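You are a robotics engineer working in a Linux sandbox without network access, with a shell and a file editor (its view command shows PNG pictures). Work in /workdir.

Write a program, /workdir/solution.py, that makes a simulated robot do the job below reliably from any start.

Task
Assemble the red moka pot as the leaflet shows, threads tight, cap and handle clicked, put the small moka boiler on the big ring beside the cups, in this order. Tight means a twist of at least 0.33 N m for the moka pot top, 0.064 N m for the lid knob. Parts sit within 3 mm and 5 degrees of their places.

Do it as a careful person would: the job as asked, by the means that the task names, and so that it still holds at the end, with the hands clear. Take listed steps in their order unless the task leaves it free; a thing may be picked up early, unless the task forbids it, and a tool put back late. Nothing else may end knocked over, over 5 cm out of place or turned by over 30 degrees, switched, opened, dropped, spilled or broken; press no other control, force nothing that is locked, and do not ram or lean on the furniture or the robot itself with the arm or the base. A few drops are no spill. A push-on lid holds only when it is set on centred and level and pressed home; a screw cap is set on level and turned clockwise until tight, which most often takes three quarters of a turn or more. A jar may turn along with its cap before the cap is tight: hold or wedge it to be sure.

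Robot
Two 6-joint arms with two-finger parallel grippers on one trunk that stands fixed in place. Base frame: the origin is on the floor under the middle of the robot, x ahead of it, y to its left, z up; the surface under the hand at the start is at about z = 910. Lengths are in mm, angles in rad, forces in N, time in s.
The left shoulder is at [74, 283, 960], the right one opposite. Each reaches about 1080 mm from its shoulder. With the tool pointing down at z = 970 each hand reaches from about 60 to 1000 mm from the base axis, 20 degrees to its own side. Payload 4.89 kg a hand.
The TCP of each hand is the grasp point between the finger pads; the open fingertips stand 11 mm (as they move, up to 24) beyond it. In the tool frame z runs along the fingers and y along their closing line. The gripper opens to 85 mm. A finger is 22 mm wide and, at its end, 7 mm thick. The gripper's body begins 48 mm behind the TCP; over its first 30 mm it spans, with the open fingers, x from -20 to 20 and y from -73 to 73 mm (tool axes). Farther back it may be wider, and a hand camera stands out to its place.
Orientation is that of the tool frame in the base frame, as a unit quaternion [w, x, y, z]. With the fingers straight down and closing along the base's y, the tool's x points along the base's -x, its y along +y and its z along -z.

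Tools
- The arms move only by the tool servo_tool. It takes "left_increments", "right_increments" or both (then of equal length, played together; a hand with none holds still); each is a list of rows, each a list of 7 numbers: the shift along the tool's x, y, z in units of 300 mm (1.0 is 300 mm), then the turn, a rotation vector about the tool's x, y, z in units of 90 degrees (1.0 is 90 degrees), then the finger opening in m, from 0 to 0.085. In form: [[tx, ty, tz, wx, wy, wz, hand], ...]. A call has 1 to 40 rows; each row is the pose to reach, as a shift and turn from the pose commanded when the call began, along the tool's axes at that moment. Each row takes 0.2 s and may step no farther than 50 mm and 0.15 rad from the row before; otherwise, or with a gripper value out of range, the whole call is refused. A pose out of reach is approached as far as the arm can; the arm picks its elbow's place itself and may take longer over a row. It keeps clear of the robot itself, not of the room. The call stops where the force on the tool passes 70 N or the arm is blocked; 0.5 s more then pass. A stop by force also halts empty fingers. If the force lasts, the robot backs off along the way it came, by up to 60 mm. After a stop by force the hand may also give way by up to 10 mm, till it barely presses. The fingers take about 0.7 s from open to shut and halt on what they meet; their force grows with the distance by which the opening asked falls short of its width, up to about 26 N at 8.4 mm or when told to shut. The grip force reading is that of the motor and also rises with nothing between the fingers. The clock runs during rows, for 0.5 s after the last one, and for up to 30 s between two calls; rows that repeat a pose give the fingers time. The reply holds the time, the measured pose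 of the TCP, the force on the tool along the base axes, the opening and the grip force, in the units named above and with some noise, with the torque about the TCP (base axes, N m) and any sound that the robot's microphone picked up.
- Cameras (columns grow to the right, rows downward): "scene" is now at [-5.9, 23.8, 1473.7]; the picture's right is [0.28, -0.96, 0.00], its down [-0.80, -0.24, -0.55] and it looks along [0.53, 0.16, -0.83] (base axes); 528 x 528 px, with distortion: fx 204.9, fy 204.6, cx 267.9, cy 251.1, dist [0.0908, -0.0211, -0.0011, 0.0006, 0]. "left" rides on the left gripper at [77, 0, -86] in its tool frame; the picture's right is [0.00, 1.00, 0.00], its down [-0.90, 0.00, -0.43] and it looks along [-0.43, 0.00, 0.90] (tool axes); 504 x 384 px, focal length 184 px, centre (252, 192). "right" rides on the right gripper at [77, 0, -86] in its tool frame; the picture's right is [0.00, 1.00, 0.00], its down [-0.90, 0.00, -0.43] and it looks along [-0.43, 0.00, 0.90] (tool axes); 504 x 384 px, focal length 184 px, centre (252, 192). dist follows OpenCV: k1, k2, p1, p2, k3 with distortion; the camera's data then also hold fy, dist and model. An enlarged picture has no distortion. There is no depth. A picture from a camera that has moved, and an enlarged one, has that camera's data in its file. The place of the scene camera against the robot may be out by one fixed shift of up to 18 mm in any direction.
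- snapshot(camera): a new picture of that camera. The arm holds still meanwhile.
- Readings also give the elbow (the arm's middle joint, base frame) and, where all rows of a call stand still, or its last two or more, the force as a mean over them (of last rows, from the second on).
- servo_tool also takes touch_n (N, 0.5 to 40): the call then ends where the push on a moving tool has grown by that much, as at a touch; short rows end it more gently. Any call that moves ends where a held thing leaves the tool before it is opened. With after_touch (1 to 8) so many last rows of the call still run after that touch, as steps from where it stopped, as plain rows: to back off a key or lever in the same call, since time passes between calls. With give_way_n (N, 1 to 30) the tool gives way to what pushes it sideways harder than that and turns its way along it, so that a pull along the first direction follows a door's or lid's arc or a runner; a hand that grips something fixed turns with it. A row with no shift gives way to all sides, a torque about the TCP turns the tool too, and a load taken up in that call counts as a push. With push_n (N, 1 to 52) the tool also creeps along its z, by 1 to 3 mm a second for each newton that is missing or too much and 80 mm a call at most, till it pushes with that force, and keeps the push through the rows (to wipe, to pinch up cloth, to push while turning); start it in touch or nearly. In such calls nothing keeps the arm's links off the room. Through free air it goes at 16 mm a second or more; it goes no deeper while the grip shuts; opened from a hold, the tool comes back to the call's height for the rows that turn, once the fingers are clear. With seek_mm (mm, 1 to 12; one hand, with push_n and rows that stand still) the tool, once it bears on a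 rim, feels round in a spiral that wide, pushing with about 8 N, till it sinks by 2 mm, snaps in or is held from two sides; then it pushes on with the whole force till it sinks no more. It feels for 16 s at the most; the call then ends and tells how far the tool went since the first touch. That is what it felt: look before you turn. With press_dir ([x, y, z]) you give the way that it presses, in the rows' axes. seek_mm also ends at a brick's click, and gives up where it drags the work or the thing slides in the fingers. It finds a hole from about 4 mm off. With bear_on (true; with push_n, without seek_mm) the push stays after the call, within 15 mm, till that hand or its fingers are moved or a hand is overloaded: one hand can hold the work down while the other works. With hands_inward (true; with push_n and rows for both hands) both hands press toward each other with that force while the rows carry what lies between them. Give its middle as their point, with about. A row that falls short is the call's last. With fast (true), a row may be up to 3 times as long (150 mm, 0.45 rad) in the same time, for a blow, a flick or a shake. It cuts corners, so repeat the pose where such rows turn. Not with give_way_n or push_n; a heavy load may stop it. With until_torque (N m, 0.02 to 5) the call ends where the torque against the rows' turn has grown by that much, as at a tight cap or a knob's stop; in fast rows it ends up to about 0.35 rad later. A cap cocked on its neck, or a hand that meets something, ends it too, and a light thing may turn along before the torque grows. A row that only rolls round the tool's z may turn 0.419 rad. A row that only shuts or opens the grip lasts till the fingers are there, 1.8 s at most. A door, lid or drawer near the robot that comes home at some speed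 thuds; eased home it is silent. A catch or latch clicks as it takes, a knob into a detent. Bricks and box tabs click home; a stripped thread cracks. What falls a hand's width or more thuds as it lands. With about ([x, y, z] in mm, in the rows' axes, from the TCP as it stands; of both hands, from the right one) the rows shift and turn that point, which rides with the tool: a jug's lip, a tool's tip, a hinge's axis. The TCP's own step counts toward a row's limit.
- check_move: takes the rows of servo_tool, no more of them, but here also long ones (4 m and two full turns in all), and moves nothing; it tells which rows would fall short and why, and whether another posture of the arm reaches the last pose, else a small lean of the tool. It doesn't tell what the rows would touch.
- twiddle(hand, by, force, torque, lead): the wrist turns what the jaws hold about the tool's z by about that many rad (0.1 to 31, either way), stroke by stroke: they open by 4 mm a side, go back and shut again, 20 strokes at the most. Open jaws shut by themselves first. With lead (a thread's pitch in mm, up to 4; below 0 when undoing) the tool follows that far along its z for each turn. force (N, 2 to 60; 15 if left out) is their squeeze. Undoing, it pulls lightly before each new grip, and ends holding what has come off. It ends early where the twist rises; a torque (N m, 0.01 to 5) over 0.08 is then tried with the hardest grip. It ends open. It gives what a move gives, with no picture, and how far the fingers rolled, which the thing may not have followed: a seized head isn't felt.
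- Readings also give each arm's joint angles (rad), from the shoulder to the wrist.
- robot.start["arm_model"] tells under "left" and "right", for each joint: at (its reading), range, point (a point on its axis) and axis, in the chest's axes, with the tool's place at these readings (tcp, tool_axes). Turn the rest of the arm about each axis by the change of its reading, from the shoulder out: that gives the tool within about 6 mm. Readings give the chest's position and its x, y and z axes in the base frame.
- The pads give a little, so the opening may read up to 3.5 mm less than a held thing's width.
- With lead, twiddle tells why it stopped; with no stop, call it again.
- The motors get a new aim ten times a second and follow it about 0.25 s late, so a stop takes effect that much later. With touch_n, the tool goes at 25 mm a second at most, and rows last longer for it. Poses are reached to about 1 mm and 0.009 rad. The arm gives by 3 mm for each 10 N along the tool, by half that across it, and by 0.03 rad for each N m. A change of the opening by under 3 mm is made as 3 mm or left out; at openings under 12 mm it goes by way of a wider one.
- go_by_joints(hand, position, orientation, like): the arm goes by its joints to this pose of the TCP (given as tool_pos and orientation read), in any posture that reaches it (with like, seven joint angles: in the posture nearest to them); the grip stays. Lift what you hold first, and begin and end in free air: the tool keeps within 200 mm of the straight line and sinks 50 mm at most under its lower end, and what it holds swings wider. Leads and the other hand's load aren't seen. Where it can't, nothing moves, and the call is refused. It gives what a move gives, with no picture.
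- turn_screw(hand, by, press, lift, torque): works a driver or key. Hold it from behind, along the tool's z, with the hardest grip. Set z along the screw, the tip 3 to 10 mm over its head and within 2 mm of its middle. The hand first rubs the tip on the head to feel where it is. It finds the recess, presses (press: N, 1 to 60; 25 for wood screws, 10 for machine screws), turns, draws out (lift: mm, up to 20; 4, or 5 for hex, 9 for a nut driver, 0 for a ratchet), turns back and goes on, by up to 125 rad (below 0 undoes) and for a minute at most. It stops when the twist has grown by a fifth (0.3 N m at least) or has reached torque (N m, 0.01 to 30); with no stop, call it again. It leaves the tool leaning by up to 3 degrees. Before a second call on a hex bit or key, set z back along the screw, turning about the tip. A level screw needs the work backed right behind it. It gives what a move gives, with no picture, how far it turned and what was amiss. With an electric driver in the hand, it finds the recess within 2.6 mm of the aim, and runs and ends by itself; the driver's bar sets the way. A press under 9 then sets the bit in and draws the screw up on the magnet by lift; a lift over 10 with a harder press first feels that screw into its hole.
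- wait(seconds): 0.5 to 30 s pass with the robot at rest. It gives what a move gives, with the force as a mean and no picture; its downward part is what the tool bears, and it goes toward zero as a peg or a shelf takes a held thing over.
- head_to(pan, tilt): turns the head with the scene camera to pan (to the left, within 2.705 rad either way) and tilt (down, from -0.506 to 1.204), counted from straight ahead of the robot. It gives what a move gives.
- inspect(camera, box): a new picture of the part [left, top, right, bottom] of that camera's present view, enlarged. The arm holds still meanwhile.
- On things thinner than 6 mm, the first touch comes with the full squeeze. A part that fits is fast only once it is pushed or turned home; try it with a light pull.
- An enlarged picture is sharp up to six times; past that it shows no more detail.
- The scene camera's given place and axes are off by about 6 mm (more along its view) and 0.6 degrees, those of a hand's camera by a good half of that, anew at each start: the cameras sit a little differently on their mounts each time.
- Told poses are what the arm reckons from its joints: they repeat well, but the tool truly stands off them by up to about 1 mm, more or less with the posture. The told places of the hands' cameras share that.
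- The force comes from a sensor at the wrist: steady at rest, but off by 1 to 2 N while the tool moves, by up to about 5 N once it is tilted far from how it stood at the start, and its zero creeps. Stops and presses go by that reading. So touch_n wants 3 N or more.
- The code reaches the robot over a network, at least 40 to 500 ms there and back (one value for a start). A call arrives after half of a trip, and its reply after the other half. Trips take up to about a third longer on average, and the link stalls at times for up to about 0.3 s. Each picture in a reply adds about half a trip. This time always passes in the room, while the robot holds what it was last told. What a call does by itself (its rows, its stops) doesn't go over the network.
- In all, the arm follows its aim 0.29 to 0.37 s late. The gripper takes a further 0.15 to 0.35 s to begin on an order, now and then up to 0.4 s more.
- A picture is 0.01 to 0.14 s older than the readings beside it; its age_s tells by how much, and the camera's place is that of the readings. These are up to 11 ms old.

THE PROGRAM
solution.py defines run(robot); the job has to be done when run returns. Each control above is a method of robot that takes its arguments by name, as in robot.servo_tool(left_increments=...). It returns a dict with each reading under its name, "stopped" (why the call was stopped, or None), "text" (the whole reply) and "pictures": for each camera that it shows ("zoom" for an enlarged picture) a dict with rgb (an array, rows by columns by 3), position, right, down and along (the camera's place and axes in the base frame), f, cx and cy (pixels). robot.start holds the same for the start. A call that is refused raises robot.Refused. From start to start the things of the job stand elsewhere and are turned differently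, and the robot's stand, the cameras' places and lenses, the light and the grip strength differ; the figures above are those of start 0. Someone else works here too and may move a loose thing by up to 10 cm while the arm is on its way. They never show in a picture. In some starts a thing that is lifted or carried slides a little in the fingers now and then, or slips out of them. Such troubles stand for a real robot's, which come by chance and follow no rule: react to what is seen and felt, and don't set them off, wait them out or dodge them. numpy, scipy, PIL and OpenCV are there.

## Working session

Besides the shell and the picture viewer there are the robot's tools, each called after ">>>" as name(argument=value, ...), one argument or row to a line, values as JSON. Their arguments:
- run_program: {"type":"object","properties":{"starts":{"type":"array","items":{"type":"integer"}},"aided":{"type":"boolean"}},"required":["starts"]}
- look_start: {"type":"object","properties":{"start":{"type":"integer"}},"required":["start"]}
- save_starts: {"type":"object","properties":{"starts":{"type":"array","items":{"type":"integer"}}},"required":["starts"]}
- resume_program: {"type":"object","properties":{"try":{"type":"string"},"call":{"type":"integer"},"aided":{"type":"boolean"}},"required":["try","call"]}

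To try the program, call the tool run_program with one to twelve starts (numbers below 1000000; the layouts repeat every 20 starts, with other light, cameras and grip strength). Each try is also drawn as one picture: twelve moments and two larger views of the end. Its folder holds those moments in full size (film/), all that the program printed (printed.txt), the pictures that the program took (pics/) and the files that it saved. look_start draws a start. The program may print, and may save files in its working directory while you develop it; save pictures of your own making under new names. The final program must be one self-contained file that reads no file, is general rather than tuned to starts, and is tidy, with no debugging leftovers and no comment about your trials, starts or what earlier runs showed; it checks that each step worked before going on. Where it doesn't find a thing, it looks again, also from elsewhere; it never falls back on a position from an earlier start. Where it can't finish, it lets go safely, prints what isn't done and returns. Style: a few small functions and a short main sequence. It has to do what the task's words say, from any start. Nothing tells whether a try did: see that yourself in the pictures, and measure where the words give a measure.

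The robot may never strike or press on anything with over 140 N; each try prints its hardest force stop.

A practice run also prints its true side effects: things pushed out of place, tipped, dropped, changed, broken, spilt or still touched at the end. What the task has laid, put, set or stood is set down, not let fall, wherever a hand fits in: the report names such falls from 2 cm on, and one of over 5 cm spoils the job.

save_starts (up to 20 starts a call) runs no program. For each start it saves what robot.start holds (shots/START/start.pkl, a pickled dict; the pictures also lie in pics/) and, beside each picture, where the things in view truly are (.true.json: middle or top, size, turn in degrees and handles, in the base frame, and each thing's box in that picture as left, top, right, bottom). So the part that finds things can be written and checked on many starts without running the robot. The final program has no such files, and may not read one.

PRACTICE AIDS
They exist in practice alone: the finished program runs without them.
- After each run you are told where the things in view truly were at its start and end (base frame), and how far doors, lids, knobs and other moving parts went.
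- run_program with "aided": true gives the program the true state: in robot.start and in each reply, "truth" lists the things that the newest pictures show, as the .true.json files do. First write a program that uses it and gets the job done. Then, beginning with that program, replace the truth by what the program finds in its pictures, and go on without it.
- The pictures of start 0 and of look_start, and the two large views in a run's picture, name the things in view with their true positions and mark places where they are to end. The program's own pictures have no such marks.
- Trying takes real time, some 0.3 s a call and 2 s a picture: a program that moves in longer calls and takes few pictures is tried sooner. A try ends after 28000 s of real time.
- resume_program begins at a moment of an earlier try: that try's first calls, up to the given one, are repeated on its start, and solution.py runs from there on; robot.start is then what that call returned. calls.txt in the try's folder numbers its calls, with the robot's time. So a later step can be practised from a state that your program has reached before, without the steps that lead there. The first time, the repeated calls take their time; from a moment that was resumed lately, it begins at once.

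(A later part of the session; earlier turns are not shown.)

```bash
cd /workdir && cat fin/h_job.py
```

```text
# ---------------------------------------------------------------- the job

ATTEMPTS = 10
LEANS = np.arange(-15, 16) * 0.175
SPINS = [Pose(R=turn(Z * angle)) for angle in np.arange(24) * math.tau / 24]


def tool_at(pose, hold, width):
    """The tool's pose for a hold on a thing that lies at pose."""
    return (pose @ hold).back(finger_reach(width))


class Job:
    def __init__(self, robot):
        self.scene = Scene()
        self.things = self.scene.things
        self.arms = self.left, self.right = [Arm(robot, side, self.scene) for side in ("left", "right")]
        self.built, self.pot, self.ring = [BOILER], BOILER, None
        self.attempt, self.random, self.zero = 0, np.random.default_rng(0), 0.0

    def other(self, arm):
        return self.right if arm is self.left else self.left

    def holder(self):
        return next((arm for arm in self.arms if arm.load), None)

    def arm_for(self, point):
        """The arm that is at work, unless point is well on the other one's side; the other arm gets out of the way."""
        arm = self.holder() or min(self.arms, key=lambda arm: length((point - arm.base)[:2]) + 150 * arm.parked())
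        self.other(arm).park()
        return arm

    def persist(self, step, *args):
        """Repeats a step until it has worked."""
        for self.attempt in range(ATTEMPTS):
            try:
                for arm in sorted(self.arms, key=lambda arm: bool(arm.load)) if self.attempt else ():
                    arm.withdraw()
                return step(*args)
            except Trouble as trouble:
                problem = str(trouble)
                print(f"Trouble: {problem}")
        raise Trouble(problem)

    # ---- looking

    def look_over(self, calibrating=False):
        """Wide views of the whole counter from both hands."""
        views = []
        for arm in self.right, self.left:
            self.other(arm).park()
            pictures, shift = [], self.random.uniform(-30, 30, 3) * (1, 1, 0) * min(self.attempt, 1)
            for *place, tilt, yaw in SURVEY[arm.side]:
                arm.travel(arm.within_reach(Pose(place + shift, pointing(X * tilt - Z, yaw))))
                pictures.append(arm.picture(WIDE_BOX))
            if calibrating:
                arm.mount, arm.white = calibrate(pictures), counter_colour(pictures)
            views += [View(picture, arm.mount, arm.white) for picture in pictures]
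        return views

    def look_round(self, place):
        """Wide views of the counter round a place."""
        arm, views = self.arm_for(place), []
        for shift in circle(4) * 70:
            arm.travel(arm.within_reach(Pose(shift + (place[0] + 30, place[1], COUNTER + 240), DOWN)))
            views.append(View(arm.picture(WIDE_BOX), arm.mount, arm.white))
        return views

    def survey(self):
        """Maps the counter and finds the leaflet, the parts, the cups and the ring."""
        for arm in self.arms:
            arm.move(arm.aim + Z * max(0, 1280 - arm.tool.p[2]))
        views = self.look_over(calibrating=True)
        self.scene.map_surfaces(views)
        pose, score = best(flat_sightings(LEAFLET_CORNER, views, ((280, 700), (-650, -150)),
                                          np.arange(-0.35, 0.36, 0.05), COUNTER))
        if score < SEEN:
            raise Trouble("the leaflet is not to be seen")
        self.things[LEAFLET] = pose
        find(self.scene, [*PARTS, *CUPS], views)
        cups = [self.things[cup].p for cup in CUPS if cup in self.things]
        rings = [pose for pose, score in flat_sightings(RING, views, ((560, 1050), (-800, 200)), [0], COUNTER + 2)
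                 if score > SURE and any(length(pose.p - cup) < 400 for cup in cups)]
        if not rings or BOILER not in self.things:
            raise Trouble("the boiler or the big ring beside the cups is not to be seen")
        self.ring = min(rings, key=lambda ring: length(ring.p - np.mean(cups, 0)))
        for part in PARTS:
            if part not in self.things:
                self.see_on_counter(part, views, AREA)

    def see_on_counter(self, thing, views, area):
        """Looks closely at the places where wide views may show the thing; books it and tells if it is there."""
        fits = []
        for pose in candidates(self.scene, thing, views, area, by_colour=self.attempt % 3 < 2):
            middle = pose(thing.shape.middle)
            if best(fits)[1] < CLEAR:
                pose, score = fit_anyhow(thing, self.arm_for(middle).look_twice(middle, thing.shape.size + 50), pose)
                fits.append((pose, score * self.scene.vacant(thing, pose)))
        return self.book(thing, *best(fits), SURE if self.attempt < 4 else SEEN)

    def see_on_pot(self, part, askew=False):
        """Looks for the part in its seat, or also askew on the pot; books it and tells if it is there."""
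        seat = self.seat(part)
        views = self.arm_for(seat.p).look_twice(seat(part.shape.middle * (1, 1, 0) + Z * 0.8 * part.shape.height),
                                                part.shape.size + (70 if askew else 35))
        return self.book(part, *fit_on_pot(part, self.built, views, seat, askew), SURE if askew else SEEN)

    def book(self, thing, pose, score, least):
        if score > least:
            self.things[thing] = pose
        elif thing in self.things:
            self.scene.lose(thing)
        return score > least

    def look_for(self, thing):
        """Searches for a lost thing: on the pot, round its last place, then everywhere."""
        place = self.scene.last_seen.get(thing)
        if place is not None:
            if thing is not self.pot and length((place - self.place_of(self.pot).p)[:2]) < 100:
                if self.see_on_pot(thing, askew=True):
                    return True
                self.see_pot(self.arm_for(place), self.things[self.pot](Z * max(50, thing.entered - 5)))
            area = [(max(low, middle - 160), middle + 160) for middle, (low, _) in zip(place, AREA)]
            if self.see_on_counter(thing, self.look_round(place), area):
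                return True
        return self.see_on_counter(thing, self.look_over(), AREA)

    def place_of(self, thing):
        if thing not in self.things and not self.look_for(thing):
            raise Trouble(f"the {thing.name} is not to be seen")
        return self.things[thing]

    def locate(self, thing, views, fitter=fit_anyhow):
        """Books the thing where close views show it, if the newest of them still does."""
        pose, score = fitter(thing, views, self.things[thing])
        newest = Outline(thing.shape, views[-1:], pose).score(np.zeros((1, 3)), 0.5)[0]
        if not self.book(thing, pose, min(score, newest + 0.06), SEEN):
            raise Trouble(f"the {thing.name} is not where it was seen")
        return pose

    def see_pot(self, arm, point):
        self.other(arm).park()
        views = arm.look_twice(point, 110, arm.upright() if arm.load else DOWN)
        self.locate(self.pot, views)
        return views

    def check_hold(self, arm):
        """Measures how the held thing lies in the hand."""
        thing, pose = arm.load[0], arm.held()
        view = arm.look(pose(thing.shape.middle), thing.shape.size + 24)
        close = fit(thing.shape, [view], pose, (1, 0.5, 1, 0.02, 0.05, 0.02), arm.tool.R, blur=1)
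        far = fit(thing.shape, [view], pose, (5, 1, 5, 0.06, 0.25, 0.1), arm.tool.R, starts=64)
        pose, score = far if far[1] > close[1] + 0.08 else close
        if score > SEEN:
            arm.load = thing, arm.tool.inverse() @ pose
        elif arm.opening < arm.asked + 1:
            raise arm.dropped()

    def hover(self, arm, pose, height):
        """Carries the held thing to height above pose; gives the tool's pose that brings it to pose."""
        thing, inside = arm.load
        arm.travel(pose @ inside.inverse() + Z * (height + 5))
        self.check_hold(arm)
        if length(turn_vector(inside.R.T @ arm.load[1].R)) > 0.15:
            raise Trouble(f"the {thing.name} has turned in the fingers")
        tool = pose @ arm.load[1].inverse()
        arm.settle(tool + Z * height)
        return tool

    # ---- taking and setting down

    def grasps(self, thing, arm, goal):
        """Options (penalty, tool pose, hold) for taking the thing, at best so that it can go straight to goal."""
        for hold, lean in itertools.product(thing.holds, LEANS):
            hold = hold @ Pose(R=turn(Y * lean)) @ Pose(Z * min(2.5, 5 * abs(lean)))
            tool = tool_at(self.things[thing], hold, thing.width)
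            if tool.axis[2] < -0.6 and abs(tool.R[2, 1]) < 0.5:
                direct = abs(lean) <= thing.lean and (goal is None or any(
                    arm.reaches(tool_at(goal @ spin, hold, thing.width) + Z * 40) for spin in SPINS[::2]))
                yield 10 * abs(lean) + 40 * (not direct) + self.attempt * self.random.random(), tool, hold

    def plan(self, thing, goal, arms):
        """The arm, the tool's pose and the hold for taking the thing; the first of arms is preferred."""
        self.place_of(thing)
        plans = [(*arm.choose(self.grasps(thing, arm, goal), min(85, thing.width + 12), [thing]), arm) for arm in arms]
        _, tool, hold, arm = min(plans, key=lambda plan: plan[0] - 6 * (plan[3] is arms[0]))
        if tool is None:
            self.scene.lose(thing)
            raise Trouble(f"the {thing.name} is out of reach")
        return arm, tool, hold

    def take(self, thing, goal, arm, R):
        """Looks at the thing with the tool turned to R, and picks it up."""
        self.other(arm).park()
        arm.asked, size = min(85, thing.width + 12), 1.25 * thing.shape.size + 20
        views = arm.look_twice(self.things[thing](thing.shape.middle), size, R)
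        pose = self.locate(thing, views)
        _, tool, hold = self.plan(thing, goal, [arm])
        arm.travel(tool.back(HOVER))
        pose = self.locate(thing, views + [arm.look(pose(thing.shape.middle), size)], fit_thing)
        tool = tool_at(pose, hold, thing.width)
        lift = self.scene.overlap(self.scene.heights([thing], 0), tool(hand_points(thing.width))) + 0.7
        arm.close_on(tool + Z * lift * (0 < lift < 8), thing.width, thing.squeeze, HOVER - 8)
        inside = arm.tool.inverse() @ self.things.pop(thing)
        arm.load = thing, inside + Y * -inside(hold.p)[1]
        arm.move(arm.aim + Z * 15, 5)
        self.check_hold(arm)

    def set_down(self, arm, place):
        """Stands what the arm holds at place, as upright as the hand can."""
        (thing, inside), options = arm.load, []
        for spin, most in itertools.product(SPINS, (0.4, 0.6, 0.8, 1.0)):
            tool = spin @ inside.inverse()
            rest = max(0, math.pi - tool.tilt - most)
            tool = Pose(place, turn(unit(np.cross(tool.axis, -Z)) * rest)) @ tool
            options.append((25 * rest, tool + Z * (place[2] - (tool @ inside)(thing.shape.corners)[:, 2].min()), spin))
        tool = arm.choose(options, arm.asked)[1]
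        if tool is None:
            raise Trouble(f"{place.round()} is out of reach")
        self.hover(arm, tool @ inside, 14)
        if not arm.feel(Z * -26, slow=20):
            raise Trouble(f"the {thing.name} finds no ground")
        arm.release(thing.width + 10)

    def set_aside(self, arm):
        self.set_down(arm, self.scene.free_spot(arm.held().p * (1, 0.8, 1)))

    # ---- assembling

    def seat(self, part):
        return self.place_of(self.pot).upright() @ part.seat

    def seated(self, part, slack):
        """Whether the part is booked at its seat, or at most slack above it."""
        off = self.place_of(part).p - self.seat(part).p
        return self.things[part].tilt < 0.06 and length(off[:2]) < 4 and off[2] < slack

    def measure_seat(self, part, arm):
        """The part's seat as the arm sees it, from the part that is to take it."""
        views = self.see_pot(arm, self.place_of(self.pot)(part.seat.p * (0.5, 0.5, 0) + Z * max(50, part.entered - 5)))
        host = fit(among(part.host, self.built), views, self.seat(part.host), (1, 1, 0, 0, 0, 0.03 * part.host.keyed),
                   blur=1)[0]
        return host @ part.host.seat.inverse() @ part.seat

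    def put_in(self, arm, part, seat):
        """Lowers the held part into its seat, feeling round for it if it lands on a rim, and lets go."""
        self.other(arm).park()
        tools = [(seat @ spin @ arm.load[1].inverse(), spin) for spin in (SPINS[:1] if part is HANDLE else SPINS)]
        _, tool, spin = arm.choose([(length(turn_vector(DOWN @ tool.R)), tool, spin) for tool, spin in tools
                                    if math.pi - tool.tilt < part.lean + 0.15], arm.asked, [self.pot])
        if tool is None:
            self.set_aside(arm)
            raise Trouble(f"the {part.name} has to be taken anew")
        entry = part.entered - part.seat.p[2]
        clear = max(entry + 25, 72 - part.seat.p[2])
        tool = self.hover(arm, seat @ spin, clear)
        if arm.feel(Z * (entry + 9 - clear), slow=0):
            raise Trouble(f"the {part.name} lands on something")
        for nudge in NUDGES:
            arm.settle(tool + nudge + Z * (entry + 9), 8)
            if not arm.feel(Z * -(entry + 13), slow=40):
                raise Trouble(f"the {part.name} meets nothing at its seat")
            if arm.held().p[2] - seat.p[2] < entry:
                return arm.release(arm.opening + 7)
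            arm.move(arm.aim + Z * 6)
        raise Trouble(f"the {part.name} does not go in")

    def offer(self, giver, taker):
        """Holds the handle out beside the pot and gives the hold by which the taker can bring it to its seat."""
        R, inside, options = pointing((Y - Z) * giver.mirror, math.pi / 2 * giver.mirror[1]), giver.load[1], []
        holds = [hold for hold in SOCKET_HOLDS if taker.reaches(tool_at(self.seat(HANDLE), hold, SOCKET_WIDTH))]
        for place in self.place_of(self.pot).p + 140 * (Z + circle(12)):
            tool = Pose(place, R) @ Pose(-inside.p)
            cost, _, hold = taker.choose([(k, tool_at(tool @ inside, hold, SOCKET_WIDTH), hold)
                                          for k, hold in enumerate(holds)], SOCKET_WIDTH + 14)
            options.append((cost + 5 * self.scene.cluttered(place) + 0.02 * length(tool.p - giver.tool.p), tool, hold))
        _, tool, hold = giver.choose(options, giver.asked)
        if hold is None:
            self.set_aside(giver)
            raise Trouble("the handle cannot be handed over")
        giver.travel(tool)
        self.check_hold(giver)
        return hold

    def hand_over(self, giver):
        """The handle lies flat: one hand offers it, and the other takes it by its socket."""
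        taker = self.other(giver)
        taker.park()
        hold, pose, views = self.offer(giver, taker), giver.held(), []
        tool = tool_at(pose, hold, SOCKET_WIDTH)
        taker.travel(tool.back(130), SOCKET_WIDTH + 14)
        for shift in (-50, -30, -70), (-10, 40, -70), (0, 0, -35):
            taker.settle(tool @ Pose(shift), 45)
            views.append(taker.look(pose((10, 0, -5)), 85))
        pose, score = fit(HANDLE.shape, views, pose, (2, 2, 2, 0.05, 0.05, 0.05))
        if score < SEEN:
            raise Trouble("the handle is not seen in the other hand")
        taker.close_on(tool_at(pose, hold, SOCKET_WIDTH), SOCKET_WIDTH, SOCKET_WIDTH, 22)
        inside = taker.tool.inverse() @ pose
        giver.load, taker.load = None, (HANDLE, inside + Y * -inside(hold.p)[1])
        giver.grip(HANDLE.width + 12)
        giver.move(giver.aim.back(90), 20)
        giver.park()
        self.check_hold(taker)

    def bring(self, part):
        """Looks at the part's seat, picks the part up and puts it in."""
        seat = None
        if not self.holder():
            goal, arms = (None, self.arms[::-1]) if part is HANDLE else (self.seat(part), self.arms)
            arm, tool, _ = self.plan(part, goal, arms)
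            if length((self.things[part].p - self.seat(BOILER).p)[:2]) > 45:
                seat = self.measure_seat(part, self.other(arm) if part is HANDLE else arm)
            self.take(part, goal, arm, tool.R)
        if part is HANDLE and abs(self.holder().load[1].R[2, 1]) > 0.7:
            self.hand_over(self.holder())
        self.put_in(self.holder(), part, seat or self.measure_seat(part, self.holder()))

    def click(self, arm, part):
        """Presses on the part, harder and harder, with the closed fingers; tells if it was heard to snap home."""
        tool = Pose(self.things[part].upright()(PRESS_POINTS[part]), arm.upright()).back(finger_reach(0))
        arm.travel(tool.back(25), 0)
        arm.settle(tool.back(8))
        if not arm.feel(Z * -14, slow=14):
            raise Trouble(f"the {part.name} is not there to be pressed")
        arm.snapped = False
        for push in 8, 14, 19, 24, 29:
            arm.play([arm.aim] * 4, push_n=push)
        arm.ease()
        arm.move(arm.aim + Z * 30)
        return arm.snapped

    def regrip(self, arm, part):
        """Takes the seated part from straight above, with the last joint wound back as far as it goes."""
        holds = across(62, (0,)) if part is TOP else part.holds
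        tools = [tool_at(self.things[part].upright(), hold, part.width) for hold in holds]
        tool = max(filter(arm.reaches, tools), key=lambda tool: arm.posture(tool)[0], default=None)
        if tool is None:
            raise Trouble(f"the {part.name} is out of reach")
        arm.travel(Pose(tool.back(32).p, arm.upright()), part.width + 10)
        angle = arm.posture(arm.aim)[0] - arm.posture(tool)[0]
        arm.roll(angle, int(abs(angle) / 0.4) + 1)
        arm.settle(tool.back(26))
        self.zero = arm.torque[2]
        if arm.feel(Z * -26):
            raise Trouble(f"the fingers land on the {part.name}")
        if part is TOP:
            arm.grip(72)
            arm.feel(Z * -45, 5, slow=15)
        arm.grip(part.width - part.squeeze - 4)
        if not -5 < arm.opening - part.width < 8:
            arm.grip(part.width + 10)
            raise Trouble(f"the fingers do not close on the {part.name}")
        arm.load = part, arm.tool.inverse() @ self.things.pop(part).upright()

    def screw(self, arm, part, push, stroke, tight, strokes):
        """Turns the part, pressed down so that the rest holds still, until the twist twice comes to tight."""
        firm = 0
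        for _ in range(strokes):
            if arm.load and arm.posture(arm.tool)[0] < stroke - ROLL_LIMIT:
                arm.release(part.width + 10)
            if not arm.load:
                self.regrip(arm, part)
            arm.roll(stroke, 5, push_n=push)
            firm = firm + 1 if arm.torque[2] - self.zero > tight else 0
            if firm == 2:
                return True
        return False

    def face_robot(self, arm):
        """Turns the pot, held by its top, so that the post faces the robot."""
        arm.ease()
        post = arm.held().R[:, 0]
        angles = math.pi - math.atan2(post[1], post[0]) + np.array([0, 0.2, -0.2])
        tools = [Pose(arm.aim.p, turn(Z * angle) @ arm.aim.R) for angle in angles]
        arm.move(next(filter(arm.reaches, tools), arm.aim))

    def tighten(self, arm, part):
        try:
            if part is KNOB:
                return self.screw(arm, part, 10, 0.7, 0.08, 40)
            self.screw(arm, part, 8, 0.7, 0.11, 17)
            tight = self.screw(arm, part, 46, 0.1, 0.42, 8) or self.screw(arm, part, 52, 0.1, 0.4, 8)
            self.face_robot(arm)
            return tight
        finally:
            if arm.load:
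                arm.release(part.width + 10)

    def fasten(self, part):
        """Clicks or screws a seated part home."""
        arm, slack = self.arm_for(self.things[part].p), 1.6
        if part in PRESS_POINTS:
            slack = slack if self.click(arm, part) else 1.0
        elif not self.tighten(arm, part):
            raise Trouble(f"the {part.name} does not get tight")
        if not (self.see_on_pot(part) and self.seated(part, slack)):
            raise Trouble(f"the {part.name} is not home")

    def install(self, part):
        """One step of the leaflet."""
        if self.holder() or not self.seated(part, part.loose + 1.6):
            self.bring(part)
        if not (self.see_on_pot(part) and self.seated(part, part.loose + 1.6)):
            raise Trouble(f"the {part.name} does not sit right")
        if part.loose:
            self.fasten(part)
        pose, pot = self.things.pop(part), self.things.pop(self.pot)
        self.built.append(part)
        self.pot = assembly(self.built)
        self.things[self.pot] = pose @ part.seat.inverse() if part is TOP else pot

    def carry(self):
        """Stands the pot in the middle of the ring."""
        if not self.holder():
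            arm, tool, _ = self.plan(self.pot, self.ring, self.arms[::-1])
            self.take(self.pot, self.ring, arm, tool.R)
        arm = self.holder()
        self.set_down(arm, self.ring.p)
        pose = self.locate(self.pot, arm.look_twice(self.things[self.pot](Z * 110), 140, arm.upright()))
        if length((pose.p - self.ring.p)[:2]) > 3 or pose.tilt > 0.05:
            raise Trouble("the pot is not in the middle of the ring")

    def clear_hands(self):
        """Sets down whatever is still held and moves both hands away."""
        if self.holder():
            self.set_aside(self.holder())
        for arm in sorted(self.arms, key=lambda arm: -arm.tool.p[2]):
            arm.park()


def run(robot):
    job = Job(robot)
    steps = [("finding the parts", job.survey),
             *((f"fitting the {part.name}", job.install, part) for part in PARTS[1:]),
             ("standing the pot on the ring", job.carry)]
    try:
        while steps:
            job.persist(*steps[0][1:])
            del steps[0]
        print("The moka pot is assembled and stands on the ring.")
    except Trouble:
        print("Not done:", ", ".join(step[0] for step in steps))
    try:
        job.persist(job.clear_hands)
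    except Trouble:
        print("Not done: clearing the hands")
```

```bash
cd /workdir && cat fin/c_vision.py fin/g_search.py; cat dev_log.py; cat rs.sh mk2.sh
```

```text
# ---------------------------------------------------------------- pictures

def finger_reach(opening):
    """How far the fingertips stand beyond the TCP."""
    return math.sqrt(57.1 ** 2 - ((opening - 13) / 2) ** 2) - 33.4


def smooth(image, sigma):
    return cv2.GaussianBlur(image, (0, 0), sigma)


def pick_pixels(image, uv):
    return cv2.remap(image, uv.astype(np.float32), None, cv2.INTER_LINEAR)


def edge_image(rgb):
    """Thin edges, each pixel holding their strength and doubled direction as a 2-vector."""
    image = smooth(np.log(rgb.astype(np.float32) + 30), 0.9)
    tensor = (((cv2.Sobel(image, -1, 1, 0) + 1j * cv2.Sobel(image, -1, 0, 1)) / 8) ** 2).mean(-1)
    slope, angle = np.sqrt(abs(tensor)), np.angle(tensor) / 2
    v, u = np.indices(slope.shape, np.float32)
    du, dv = np.cos(angle), np.sin(angle)
    before, after = (cv2.remap(slope, u + k * du, v + k * dv, cv2.INTER_LINEAR) for k in (-1, 1))
    noise = np.percentile(slope, 30)
    weight = np.clip((slope - 2.5 * noise) / (slope + 2 * noise + 0.008), 0, 1) / np.maximum(abs(du), abs(dv))
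    on = (weight > 0) & (slope >= before) & (slope > after)
    peak = 0.5 * (before - after) / np.minimum(before - 2 * slope + after, -1e-9)
    u, v, value = (u + peak * du)[on], (v + peak * dv)[on], (weight * np.exp(2j * angle))[on]
    edges = np.zeros(slope.shape, np.complex64)
    for x, y in itertools.product((np.floor(u), np.floor(u) + 1), (np.floor(v), np.floor(v) + 1)):
        at = np.clip(y, 0, len(edges) - 1).astype(int), np.clip(x, 0, edges.shape[1] - 1).astype(int)
        np.add.at(edges, at, value * (1 - abs(u - x)) * (1 - abs(v - y)))
    edges[:2] = edges[-2:] = edges[:, :2] = edges[:, -2:] = 0
    return np.dstack([edges.real, edges.imag])


class View:
    """A picture with its camera. mount corrects the told camera pose; white is the counter's log colour."""

    def __init__(self, picture, mount, white=0.0, hand=None):
        axes = np.c_[picture["right"], picture["down"], picture["along"]]
        self.eye, self.axes = picture["position"] + axes @ mount[:3], axes @ turn(mount[3:6])
        self.f, self.centre = picture["f"], np.array([picture["cx"], picture["cy"]]) - 0.5
        self.rgb, self.white, self.hand, self.maps = picture["rgb"], white, hand, {}

    def project(self, P):
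        d = (P - self.eye) @ self.axes
        return d[..., :2] / np.maximum(d[..., 2:], 1) * self.f + self.centre

    def on_plane(self, uv, z):
        d = np.concatenate([(uv - self.centre) / self.f, np.ones_like(uv[..., :1])], -1) @ self.axes.T
        return self.eye + d * (z - self.eye[2]) / d[..., 2:]

    def sees(self, P, margin=2):
        uv = self.project(P)
        return ((uv >= margin) & (uv <= np.array(self.rgb.shape[1::-1]) - 1 - margin)).all(-1)

    def scale(self, P):
        """Pixels to the mm at P."""
        return self.f / max((P - self.eye) @ self.axes[:, 2], 1)

    def colours(self, P):
        """Brightness, redness and yellowness at a grid of points, against the counter's."""
        if "colours" not in self.maps:
            r, g, b = (np.log(smooth(self.rgb, 1.5) + 5.0) - self.white).transpose(2, 0, 1)
            self.maps["colours"] = np.dstack([(r + g + b) / 3, r - g, g - b]).astype(np.float32)
        return pick_pixels(self.maps["colours"], self.project(P))

    def edges(self, blur):
        """The edge image, spread by about blur pixels, and the spread taken."""
        if "edges" not in self.maps:
            self.maps["edges"] = edge_image(self.rgb)
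        blur = round(1.4 ** round(math.log(max(blur, 0.75), 1.4)), 2)
        if blur not in self.maps:
            edges = smooth(self.maps["edges"], blur) * np.float32(math.hypot(blur, 0.4) * 2.5)
            self.maps[blur] = edges / np.maximum(1, np.linalg.norm(edges, axis=-1, keepdims=True))
        return self.maps[blur], blur

    def behind_fingers(self, P):
        hidden = np.zeros(len(P), bool)
        if self.hand:
            tool, opening = self.hand
            eye, rays = tool.inverse()(self.eye), (P - self.eye) @ tool.R
            for side in (-1, 1):
                corners = np.array([[-12, side * (opening / 2 - 0.3), -70],
                                    [12, side * (opening / 2 + 16), finger_reach(opening) + 1]])
                t = np.sort((corners[:, None] - eye) / rays, 0)
                hidden |= t[0].max(1) < np.minimum(t[1].min(1), 1)
        return hidden


class Outline:
    """The edges that views should show of a shape, for rating poses near one pose.

    The columns of basis are the shifts and turns that a row of amounts is counted in.
    """

    def __init__(self, shape, views, pose, basis=np.eye(6)[:, :3], count=48):
        self.pivot, self.basis = pose(shape.middle + Z * shape.height / 5), basis
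        self.seen, self.total = [], 1e-6
        for view in views:
            P, T, W = shape.outline(pose.inverse()(view.eye), count)
            P, T = pose(P), T @ pose.R.T
            shown = view.sees(P) & ~view.behind_fingers(P)
            if shown.sum() >= 3:
                self.add(view, P[shown], T[shown], W[shown])

    def add(self, view, P, T, W):
        uv = view.project(P)
        tangents = view.project(P + T) - uv
        sizes = np.linalg.norm(tangents, axis=1) + 1e-9
        normals = tangents[:, ::-1] * [1, -1] / sizes[:, None]
        W = W * np.minimum(1, sizes / view.scale(self.pivot))
        wanted = np.c_[normals[:, 0] ** 2 - normals[:, 1] ** 2, 2 * normals.prod(1)] * W[:, None]
        nudged = P + 1e-3 * (self.basis.T[:, None, :3] + np.cross(self.basis.T[:, None, 3:], P - self.pivot))
        slopes = ((view.project(nudged) - uv) * normals).sum(-1).T * 1e3
        self.seen.append((view, P - self.pivot, normals, wanted, slopes))
        self.total += W.sum()

    def moves(self, amounts):
        steps = amounts @ self.basis.T
        return self.pivot + steps[:, :3], turn(steps[:, 3:])

    def matches(self, amounts, blur, offsets=(0,)):
        """For each view: how well its edges match at the outline's points and beside them."""
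        pivots, turns = self.moves(amounts)
        for view, P, normals, wanted, slopes in self.seen:
            edges, pixels = view.edges(blur * view.scale(self.pivot))
            uv = view.project(P @ turns.transpose(0, 2, 1) + pivots[:, None])
            yield [(pick_pixels(edges, uv + k * pixels * normals) * wanted).sum(-1) / self.total
                   for k in offsets], slopes / pixels

    def score(self, amounts, blur):
        return sum((here.sum(1) for (here,), _ in self.matches(amounts, blur)), np.zeros(len(amounts)))

    def climb(self, amounts, blur, prior):
        """One Gauss-Newton step toward a better score, drawn weakly toward prior."""
        stiffness = np.tile(0.02 * np.eye(len(prior)), (len(amounts), 1, 1))
        pull = 0.004 * (prior - amounts)
        for sides, slopes in self.matches(amounts, blur, (-1, 0, 1)):
            before, here, after = np.maximum(sides, 0)
            stiffness += ((before + here + after)[..., None] * slopes).transpose(0, 2, 1) @ slopes
            pull += 2 * (after - before) @ slopes
        return amounts + np.linalg.solve(stiffness, pull[..., None])[..., 0]


def fit(shape, views, pose, spread, axes=None, blur=1.5, fine=0.15, starts=32):
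    """The pose near the given one at which the shape's edges best match the views, and its score (0 to 1).

    spread: how far off the pose may be, as three shifts and three turns along axes (its own if left out).
    """
    spread = np.array(spread, float)
    free = spread > 0
    basis = (np.kron(np.eye(2), pose.R if axes is None else axes) * spread)[:, free]
    nearby = np.minimum(1, np.array([1, 1, 1.5, 0.04, 0.04, 0.04])[free] / spread[free])
    random, prior = np.random.default_rng(0), np.zeros(free.sum())
    for count, scatter, coarse, steps in ((30 * starts, 1, 0.6, 12), (starts, nearby, 0.25, 10), (1, 0, 0, 4)):
        outline = Outline(shape, views, pose, basis)

        def best(amounts, blur, count):
            merit = outline.score(amounts, blur) - 0.002 * ((amounts - prior) ** 2).sum(1)
            return amounts[np.argsort(-merit)[:count]]

        amounts = best(random.normal(size=(count, len(prior))) * scatter, blur, starts)
        amounts[-1] = 0
        for width in np.geomspace(max(fine, blur * coarse), fine, steps):
            amounts = outline.climb(amounts, width, prior)
        amounts = best(amounts, fine, 1)
        (pivot,), (R,) = outline.moves(amounts)
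        pose, prior = Pose(pivot, R) @ (pose + -outline.pivot), prior - amounts[0]
    return pose, float(outline.score(amounts, fine)[0])


def nearest_views(views, points, count=5):
    views = [view for view in views if view.sees(points).mean() > 0.8]
    return sorted(views, key=lambda view: length(view.eye - points.mean(0)) / view.f)[:count]


def coloured(views, points, low, high):
    """Which of the points have a colour within these bounds in at least half of the views."""
    colours = np.array([view.colours(points[None])[0] for view in views])
    return ((colours > low) & (colours < high)).all(-1).mean(0) >= 0.5


def search(shape, views, area, rests, levels, colour=None, tile=64):
    """Likely poses, best first, of a shape that lies in one of the equally tilted rests on one of the levels."""
    cell = np.mgrid[:tile:4, :tile:4].reshape(2, -1).T + 2 - tile / 2
    shifts = np.concatenate([np.c_[cell, np.full(len(cell), z - levels[0])] for z in levels])
    probe, found, poses = colour[0] if colour else shape.middle, [], []
    height = levels[0] + ((probe - shape.corners) @ rests[0][2]).max()
    for x, y in itertools.product(*(np.arange(low + tile / 2, high + tile / 2, tile) for low, high in area)):
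        centre = np.array([x, y, height])
        near = nearest_views(views, centre + (shape.corners - probe) @ rests[0].T, 4)
        tried = shifts[coloured(near, centre + shifts, *colour[1:])] if colour and near else shifts
        for R in rests if len(near) >= 2 and len(tried) else ():
            pose = Pose(centre - R @ probe, R)
            scores = Outline(shape, near, pose, count=24).score(tried, 2.2)
            found.append((scores.max(), pose + tried[scores.argmax()]))
    for _, pose in sorted(found, key=lambda entry: -entry[0]):
        if sum(length(pose(shape.middle) - other(shape.middle)) < 15 for other in poses) < min(len(rests), 3):
            poses.append(pose)
            yield pose


# ---------------------------------------------------------------- camera calibration

def plane_grid(origin, size, z, step=1):
    return np.dstack([*(np.indices(size) * step + np.reshape(origin, (2, 1, 1))), np.full(size, z)])


def counter_colour(pictures):
    """Log colour of the stone: the brighter, least red part of what the pictures show."""
    pixels = np.log(np.concatenate([smooth(p["rgb"], 2)[::6, ::6].reshape(-1, 3) for p in pictures]) + 5.0)
    pixels = pixels[pixels.mean(1) > np.percentile(pixels.mean(1), 40)]
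    redness = pixels[:, 0] - pixels[:, 1]
    return np.median(pixels[redness <= np.median(redness)], 0)


def speckles(view, grid):
    """The counter's pattern as seen from above, and where it is bare stone."""
    rgb = cv2.remap(view.rgb, view.project(grid).astype(np.float32), None, cv2.INTER_CUBIC).astype(np.float32)
    grey, soft, seen = np.log(rgb.mean(-1) + 20), smooth(rgb, 3) + 10, view.sees(grid)
    tint = np.log(soft[..., 0] / soft[..., 2])
    stone = cv2.erode((abs(tint - np.percentile(tint[seen], 35)) < 0.15).astype(np.uint8), np.ones((19, 19)))
    inside = cv2.erode(seen.astype(np.uint8), np.ones((47, 47)), borderValue=0)
    return smooth(grey, 0.9) - smooth(grey, 6), stone & inside


def match_speckles(first, second, mask):
    """Pairs of grid places at which two such patterns show the same speckle."""
    corners, pairs = cv2.goodFeaturesToTrack(first, 150, 0.01, 14, mask=mask, blockSize=11), []
    for u, v in [] if corners is None else corners[:, 0].astype(int):
        match = cv2.matchTemplate(second[v - 22:v + 23, u - 22:u + 23], first[v - 9:v + 10, u - 9:u + 10],
                                  cv2.TM_CCOEFF_NORMED)
        j, i = np.unravel_index(match.argmax(), match.shape)
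        if match[j, i] > 0.88 and 0 < min(i, j) and max(i, j) < 26:
            dj, di = (0.5 * (a - c) / (a - 2 * b + c) for a, b, c in (match[j - 1:j + 2, i], match[j, i - 1:i + 2]))
            pairs.append([v, u, v + j - 13 + dj, u + i - 13 + di])
    return np.reshape(pairs, (-1, 2, 2))


def calibrate(pictures):
    """The error of a hand camera's mount that makes its pictures of the counter agree."""
    x, sigma = np.zeros(7), np.array([3, 3, 3, 0.006, 0.006, 0.006, 1])
    eyes = np.array([picture["position"][:2] for picture in pictures])
    origin, size = eyes.min(0) - 250, tuple((np.ptp(eyes, axis=0) + 500).astype(int))

    def misfit(x, scale):
        views, z = [View(picture, x) for picture in pictures], COUNTER + x[6]
        gaps = np.concatenate([(views[i].on_plane(a, z) - views[j].on_plane(b, z))[:, :2].ravel()
                               for i, j, a, b in pairs]) / scale
        return np.r_[np.sign(gaps) * np.sqrt(np.log1p(gaps ** 2)), x / sigma]

    for scales in ((3, 1), (1, 0.4)):
        views, z, pairs = [View(picture, x) for picture in pictures], COUNTER + x[6], []
        flat = [speckles(view, plane_grid(origin, size, z)) for view in views]
        for i, j in itertools.combinations(range(len(views)), 2):
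            places = match_speckles(flat[i][0], flat[j][0], flat[i][1] & flat[j][1]) + origin
            places = np.dstack([places, np.full((len(places), 2), z)])
            pairs.append((i, j, views[i].project(places[:, 0]), views[j].project(places[:, 1])))
        for scale in scales:
            x = least_squares(misfit, x, x_scale=sigma, args=(scale,)).x
    return x[:6]


# ---------------------------------------------------------------- finding things

AREA = (260, 940), (-450, 640)
SURVEY = {  # place of the tool, its outward tilt and its yaw
    "left": [(400, 540, 1260, 0, 0), (500, 480, 1230, 0, 0), (650, 490, 1260, 0, 0), (580, 420, 1240, 0, 1.5),
             (420, 460, 1260, 0, 1.5), (620, 300, 1150, -0.4, 0), (480, 300, 1150, 0.4, 0), (540, 250, 1100, 0, -2.2),
             (520, 150, 1230, 0, -1.5), (640, 130, 1230, 0, 0), (450, 130, 1230, 0, 0), (480, -130, 1230, 0, 0)],
    "right": [(420, -400, 1280, 0, 0), (560, -420, 1280, 0, 0), (470, -270, 1240, 0, 0), (520, -100, 1230, 0, 1.5),
              (540, 50, 1100, 0, 2.2), (480, 50, 1150, 0.4, 0), (580, 30, 1150, -0.4, 0), (520, -50, 1230, 0, -1.5),
              (680, -100, 1230, 0, 0), (765, -60, 1250, 0.3, 0), (780, -250, 1250, 0.3, 0), (700, -300, 1250, 0, 0)]}
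NUDGES = np.r_[np.zeros((1, 3)), circle(6)[[0, 3, 1, 4, 2, 5]]]
SEEN = 0.28     # least score at which a shape counts as seen
SURE = 0.36
CLEAR = 0.45


def best(fits):
    return max(fits, key=lambda entry: entry[1], default=(None, 0))


def fit_thing(thing, views, pose, spread=3, tilt=0.15, shape=None, **options):
    """fit, for a thing that may be turned any way about its axis; the top's post tells its turn."""
    shape = shape or thing.shape
    if thing.keyed and thing is not HANDLE:
        pose = fit(shape, views, pose, (spread, spread, 3, tilt, tilt, 0), **options)[0]
        post = Shape(*(solid for solid in shape.solids if isinstance(solid[0], Block)), hiders=shape.hiders)
        turned = [pose @ Pose(R=turn(Z * angle)) for angle in np.arange(60) * math.tau / 60]
        outlines = [Outline(post, views, at, count=16) for at in turned]
        pose = turned[np.argmax([outline.score(np.zeros((1, 3)), 1.2)[0] * outline.total for outline in outlines])]
    return fit(shape, views, pose, (spread, spread, 3, tilt, tilt, 0.1 * thing.keyed), **options)


def sightings(thing, views, area, tilts, by_colour=True):
    """Poses at which the views may show the thing, with their scores."""
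    levels = (COUNTER + 1, BOARD, BOARD + 8) if thing.shape.height < 8 else (COUNTER + 1, BOARD)
    for tilt in tilts:
        count = 24 if math.sin(abs(tilt)) > 0.1 else 1
        rests = [turn(Z * k * math.tau / count) @ turn(X * tilt) for k in range(count)]
        for pose in itertools.islice(search(thing.shape, views, area, rests, levels, by_colour and thing.colour), 8):
            yield fit_thing(thing, nearest_views(views, pose(thing.shape.corners)), pose, blur=2, fine=0.5, starts=8)


def flat_sightings(shape, views, area, yaws, level):
    """The same for a shape that stands level at a known height."""
    for pose in itertools.islice(search(shape, views, area, [turn(Z * yaw) for yaw in yaws], (level,)), 10):
        yield fit(shape, nearest_views(views, pose(shape.corners)), pose, (3, 3, 1, 0, 0, 0.05 * (len(yaws) > 1)),
                  blur=2, fine=0.5, starts=8)


def fit_anyhow(thing, views, pose):
    """Where close views show the thing, near pose or lying there in some other way."""
    first, score = fit_thing(thing, views, pose)
    if score > CLEAR:
        return first, score
    area = [(middle - 32, middle + 32) for middle in pose(thing.shape.middle)[:2]]
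    other = best(sightings(thing, views, area, thing.rests, by_colour=False))[0]
    rival = best([fit_thing(thing, views, pose, 8, 0.25, blur=3, starts=64), fit_thing(thing, views, other or first)])
    return rival if rival[1] > score + 0.03 else (first, score)


def fit_on_pot(part, built, views, seat, askew):
    """Where the views show the part on the pot. Rims lower down, or of another colour, are not the part's."""
    shape, middle = among(part, built), seat(part.shape.middle)
    fits = [fit_thing(part, views, seat + Z * part.loose / 2, 2, 0.1, shape)]
    for tilt in 0.4 * NUDGES if askew else ():
        start = Pose(middle + 8 * Z, turn(tilt) @ seat.R) @ Pose(-part.shape.middle)
        pose, score = fit_thing(part, views, start, 8, 0.2, shape, blur=3)
        fits.append((pose, score - 0.04))
    probe, low, high = part.colour
    slack = np.array([9, 9 if part is TOP else 0.08, 9])
    return best((pose, score) for pose, score in fits if pose(part.shape.middle)[2] > middle[2] - 2.2
                and coloured(views, pose([probe]), low - slack, high + slack)[0])


def find(scene, things, views):
    """Books the things that lie the usual way up; where several fit one place, the best fit takes it."""
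    seen = {}
    for thing in things:
        scene.things.pop(thing, None)
        if thing.shape not in seen:
            seen[thing.shape] = [*sightings(thing, views, AREA, thing.rests[:1])]
    found = [(score, thing, pose) for thing in things for pose, score in seen[thing.shape]]
    for score, thing, pose in sorted(found, key=lambda entry: -entry[0]):
        if score > SEEN and thing not in scene.things and scene.vacant(thing, pose):
            scene.things[thing] = pose


def candidates(scene, thing, views, area, by_colour):
    """Separate free places at which a lost thing may lie, the likeliest first."""
    found = [(score - 0.08 * scene.cluttered(pose(thing.shape.middle)), pose)
             for pose, score in sightings(thing, views, area, thing.rests, by_colour) if scene.vacant(thing, pose)]
    poses = []
    for merit, pose in sorted(found, key=lambda entry: -entry[0]):
        if merit > 0.15 and all(length(pose(thing.shape.middle) - other(thing.shape.middle)) > 20 for other in poses):
            poses.append(pose)
    return poses[:3]


import pickle, time, sys, traceback
np.set_printoptions(precision=2, suppress=True, linewidth=200)
NAMES={'boiler':'small moka boiler','pot':'small moka boiler','funnel':'moka pot funnel','sieve':'sieve insert','coffee pad':'coffee pad','gasket':'rubber gasket','filter disc':'filter disc','top':'moka pot top','cap':'splash cap','handle':'moka pot handle','lid':'moka pot lid','knob':'lid knob'}
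LOG=[]; TRUTH={}; WHEN={}; COUNT=[0,0,0]; TRACE=open('trace.txt','w'); T0=time.time()
def say(*a): print('  #',*a,file=TRACE,flush=True)
_print=print
def print(*a,**k):
    _print(*a,**k)
    if 'file' not in k: _print('## ',*a,file=TRACE,flush=True)
class Spy:
    def __init__(s,robot): s.r=robot; s.start=robot.start; s.Refused=robot.Refused; s.note(robot.start)
    def note(s,r):
        t=r.get('truth') or []
        for x in (t['things'] if isinstance(t,dict) else t): TRUTH[x['name']]=x; WHEN[x['name']]=COUNT[1]
    def __getattr__(s,k):
        def call(**kw):
            fake=None
            if k=='servo_tool' and 'at' in FAKE:
                key,rows=next(iter(kw.items()))
                if np.abs(np.array(rows)[:,:3]@np.array(CUR[0].aim.R).T)[:,:2].max()>0.05:
                    n=min(len(rows)-1,int(FAKE.pop('at')*len(rows))); rows=[list(x) for x in rows[:n+3]]
                    for x in rows[n:]: x[6]=min(0.085,x[6]+0.026)
                    kw[key]=rows; fake=FAKE['now']=1
            r=getattr(s.r,k)(**kw); COUNT[1]+=1; s.note(r)
            if fake: r['stopped']='the held thing left the tool'
            if k=='inspect': r['pictures']['zoom']['n']=COUNT[0]; COUNT[0]+=1
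            h=kw.get('camera') or ('left' if 'left_increments' in kw else 'right')
            e=' | '.join(x for x in r['text'].split('\n') if not x.startswith(('clock','left_','right_','chest','head pan')) and 'joints allow' not in x)
            if k=='servo_tool': print(COUNT[1],r['clock'],h[0],len(kw[h+'_increments']),' '.join(f'{a}={b}' for a,b in kw.items() if 'incr' not in a),r[h+'_tool_pos'],'F',r[h+'_ft_force'],'T',r[h+'_ft_torque'],'g',r[h+'_opening'],r[h+'_grasp_force'],'J6',r[h+'_joint angles'][-1],e[:150],file=TRACE,flush=True)
            else: print(COUNT[1],k,h,COUNT[0]-1,file=TRACE,flush=True)
            return r
        return call
_init=View.__init__
def _vinit(self,picture,*a,**k): _init(self,picture,*a,**k); self.n=picture.get('n')
View.__init__=_vinit
def vdump(v): return dict(n=v.n,eye=v.eye,axes=v.axes,f=v.f,centre=v.centre,white=v.white,hand=v.hand and (v.hand[0].p,v.hand[0].R,v.hand[1]))
def record(kind,name,views,pose,score,**more):
    LOG.append(dict(kind=kind,name=name,views=[vdump(v) for v in views],p=pose.p,R=pose.R,score=score,call=COUNT[1],truth=TRUTH.get(NAMES.get(name,name)),**more))
    pickle.dump(LOG,open('log.pkl','wb'))
def tr(name):
    n=NAMES.get(name,name); t=TRUTH.get(n)
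    return f"true {t['centre'][:2]} foot {t['centre'][2]-t['size'][2]/2} tilt {t['tilt']} yaw {t['yaw']}"+('' if WHEN[n]>=COUNT[1]-6 else ' (old)') if t else ''
_fit=fit
def fit(shape,views,pose,spread,axes=None,**k):
    q,sc=_fit(shape,views,pose,spread,axes,**k)
    if k.get('starts')!=8:
        f=sys._getframe(1); c=f.f_code.co_name; L=f.f_locals
        if c=='fit_thing': c=f.f_back.f_code.co_name
        thing=L.get('thing') or L.get('part') or HANDLE
        if c=='measure_seat': thing=thing.host
        A=np.eye(3) if axes is None else axes
        say(f'{c} {thing.name} {sc:.2f} at',q.p.round(1),'d',(A.T@(q.p-pose.p)).round(1),'rot',np.degrees(A.T@turn_vector(q.R@pose.R.T)).round(1),f'tilt {math.degrees(q.tilt):.1f} yaw {math.degrees(math.atan2(q.R[1,0],q.R[0,0])):.0f}',tr(thing.name))
        record(c,thing.name,views,q,sc,p0=pose.p,R0=pose.R,built=COUNT[2])
    return q,sc
_find=find
def find(scene,things,views):
    t=time.time(); _find(scene,things,views)
    record('survey','all',views,Pose(),0,T=dict(TRUTH),things=[x.name for x in things],found={k.name:(v.p,v.R) for k,v in scene.things.items()})
    for x in things:
        q=scene.things.get(x); say('find',x.name,q and (q.p.round(1),round(math.degrees(q.tilt))),tr(x.name))
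    say('find took',round(time.time()-t))
_cand=candidates
def candidates(scene,thing,views,area,by_colour):
    t=time.time(); c=_cand(scene,thing,views,area,by_colour)
    record('cand',thing.name,views,Pose(),0,area=area)
    say('candidates',thing.name,[(q.p.round(),round(math.degrees(q.tilt))) for q in c],tr(thing.name),'took',round(time.time()-t)); return c
_drop=Arm.dropped
def _dr(self):
    if self.load: print('slip',self.load[0].name,self.held().p.round(),'fake' if FAKE.pop('now',0) else 'REAL')
    return _drop(self)
Arm.dropped=_dr
FAKE={}; SLIPS={}; CUR=[]
_travel=Arm.travel
def _tv(self,goal,*a,**k):
    CUR[:]=[self]
    if self.load and self.load[0].name in SLIPS and length((goal.p-self.aim.p)[:2])>30:
        FAKE['at']=SLIPS.pop(self.load[0].name)
    try: _travel(self,goal,*a,**k)
    finally: FAKE.pop('at',0)
Arm.travel=_tv
def traced(cls,name):
    f=getattr(cls,name)
    def g(self,*a,**k):
        if cls is Job: COUNT[2]=len(self.built)
        say('>',name,*[getattr(x,'name',getattr(x,'side','')) for x in a],f'real {time.time()-T0:.0f} cpu {time.process_time():.0f}')
        return f(self,*a,**k)
    setattr(cls,name,g)
for _n in ('install','take','put_in','see_on_pot','see_on_counter','measure_seat','hand_over','click','screw','regrip','set_down','carry','look_for'): traced(Job,_n)
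_release=Arm.release
def _rel(self,o): say('release',self.load[0].name,'foot',self.held().p.round(1),'tilt',round(math.degrees(self.held().tilt),1)); _release(self,o)
Arm.release=_rel
class Abort(BaseException): pass
ATTEMPTS=6; OVER=[0]; STATE=None; HOOK=None
_over=Job.look_over
def _ov(self,*a,**k):
    OVER[0]+=1
    if OVER[0]>2: raise Abort('too many surveys')
    return _over(self,*a,**k)
Job.look_over=_ov
def key(t): return 'pot' if t.name=='pot' else ([*PARTS,*CUPS,LEAFLET].index(t))
_persist=Job.persist
def _ps(self,step,*a):
    global STATE
    tag=a[0].name.replace(' ','') if a else step.__name__
    if STATE:
        if tag!=STATE['tag']: return
        S=STATE; STATE=None; self.built=list(PARTS[:S['n']]); self.pot=assembly(self.built) if S['n']>1 else BOILER
        self.scene.floor,self.scene.clutter=S['floor'].astype(np.float32),S['clutter'].astype(np.float32)/255; self.ring=Pose(*S['ring'])
        for k,v in S['things'].items(): self.things[self.pot if k=='pot' else [*PARTS,*CUPS,LEAFLET][k]]=Pose(*v)
        for arm,(m,w,aim,asked) in zip(self.arms,S['arms']): arm.mount,arm.white,arm.aim,arm.asked=m,w,Pose(*aim),asked
        COUNT[1]=S['call']
        if HOOK: HOOK(self)
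    if self.ring: pickle.dump(dict(tag=tag,call=COUNT[1],n=len(self.built),floor=self.scene.floor.astype(np.int16),clutter=(self.scene.clutter*255).astype(np.uint8),ring=(self.ring.p,self.ring.R),
        things={key(k):(v.p,v.R) for k,v in self.things.items()},arms=[(x.mount,x.white,(x.aim.p,x.aim.R),x.asked) for x in self.arms]),open(f'state_{tag}.pkl','wb'))
    return _persist(self,step,*a)
Job.persist=_ps
_run=run
def run(robot):
    try: _run(Spy(robot))
    except Abort as e: print('abort',e)
    except Exception: print(traceback.format_exc()[-900:])
    print('real',round(time.time()-T0),'cpu',round(time.process_time()))

#!/bin/bash
# rs.sh RUN TAG [extra dev files]: builds a solution that goes on from that state
R=$1; T=$2; shift 2
python3 - <<P
import pickle,zlib,base64
b=open('runs/$R/state_$T.pkl','rb').read(); print('resume $R call',pickle.loads(b)['call'])
open('dev_state.py','w').write('import zlib,base64\nSTATE=pickle.loads(zlib.decompress(base64.b64decode(%r)))\n'%base64.b64encode(zlib.compress(b)))
P
./mk2.sh dev_log.py dev_state.py "$@"
#!/bin/bash
cat fin/[a-y]_*.py "$@" > solution.py; python3 -c "exec(open('solution.py').read())"
```

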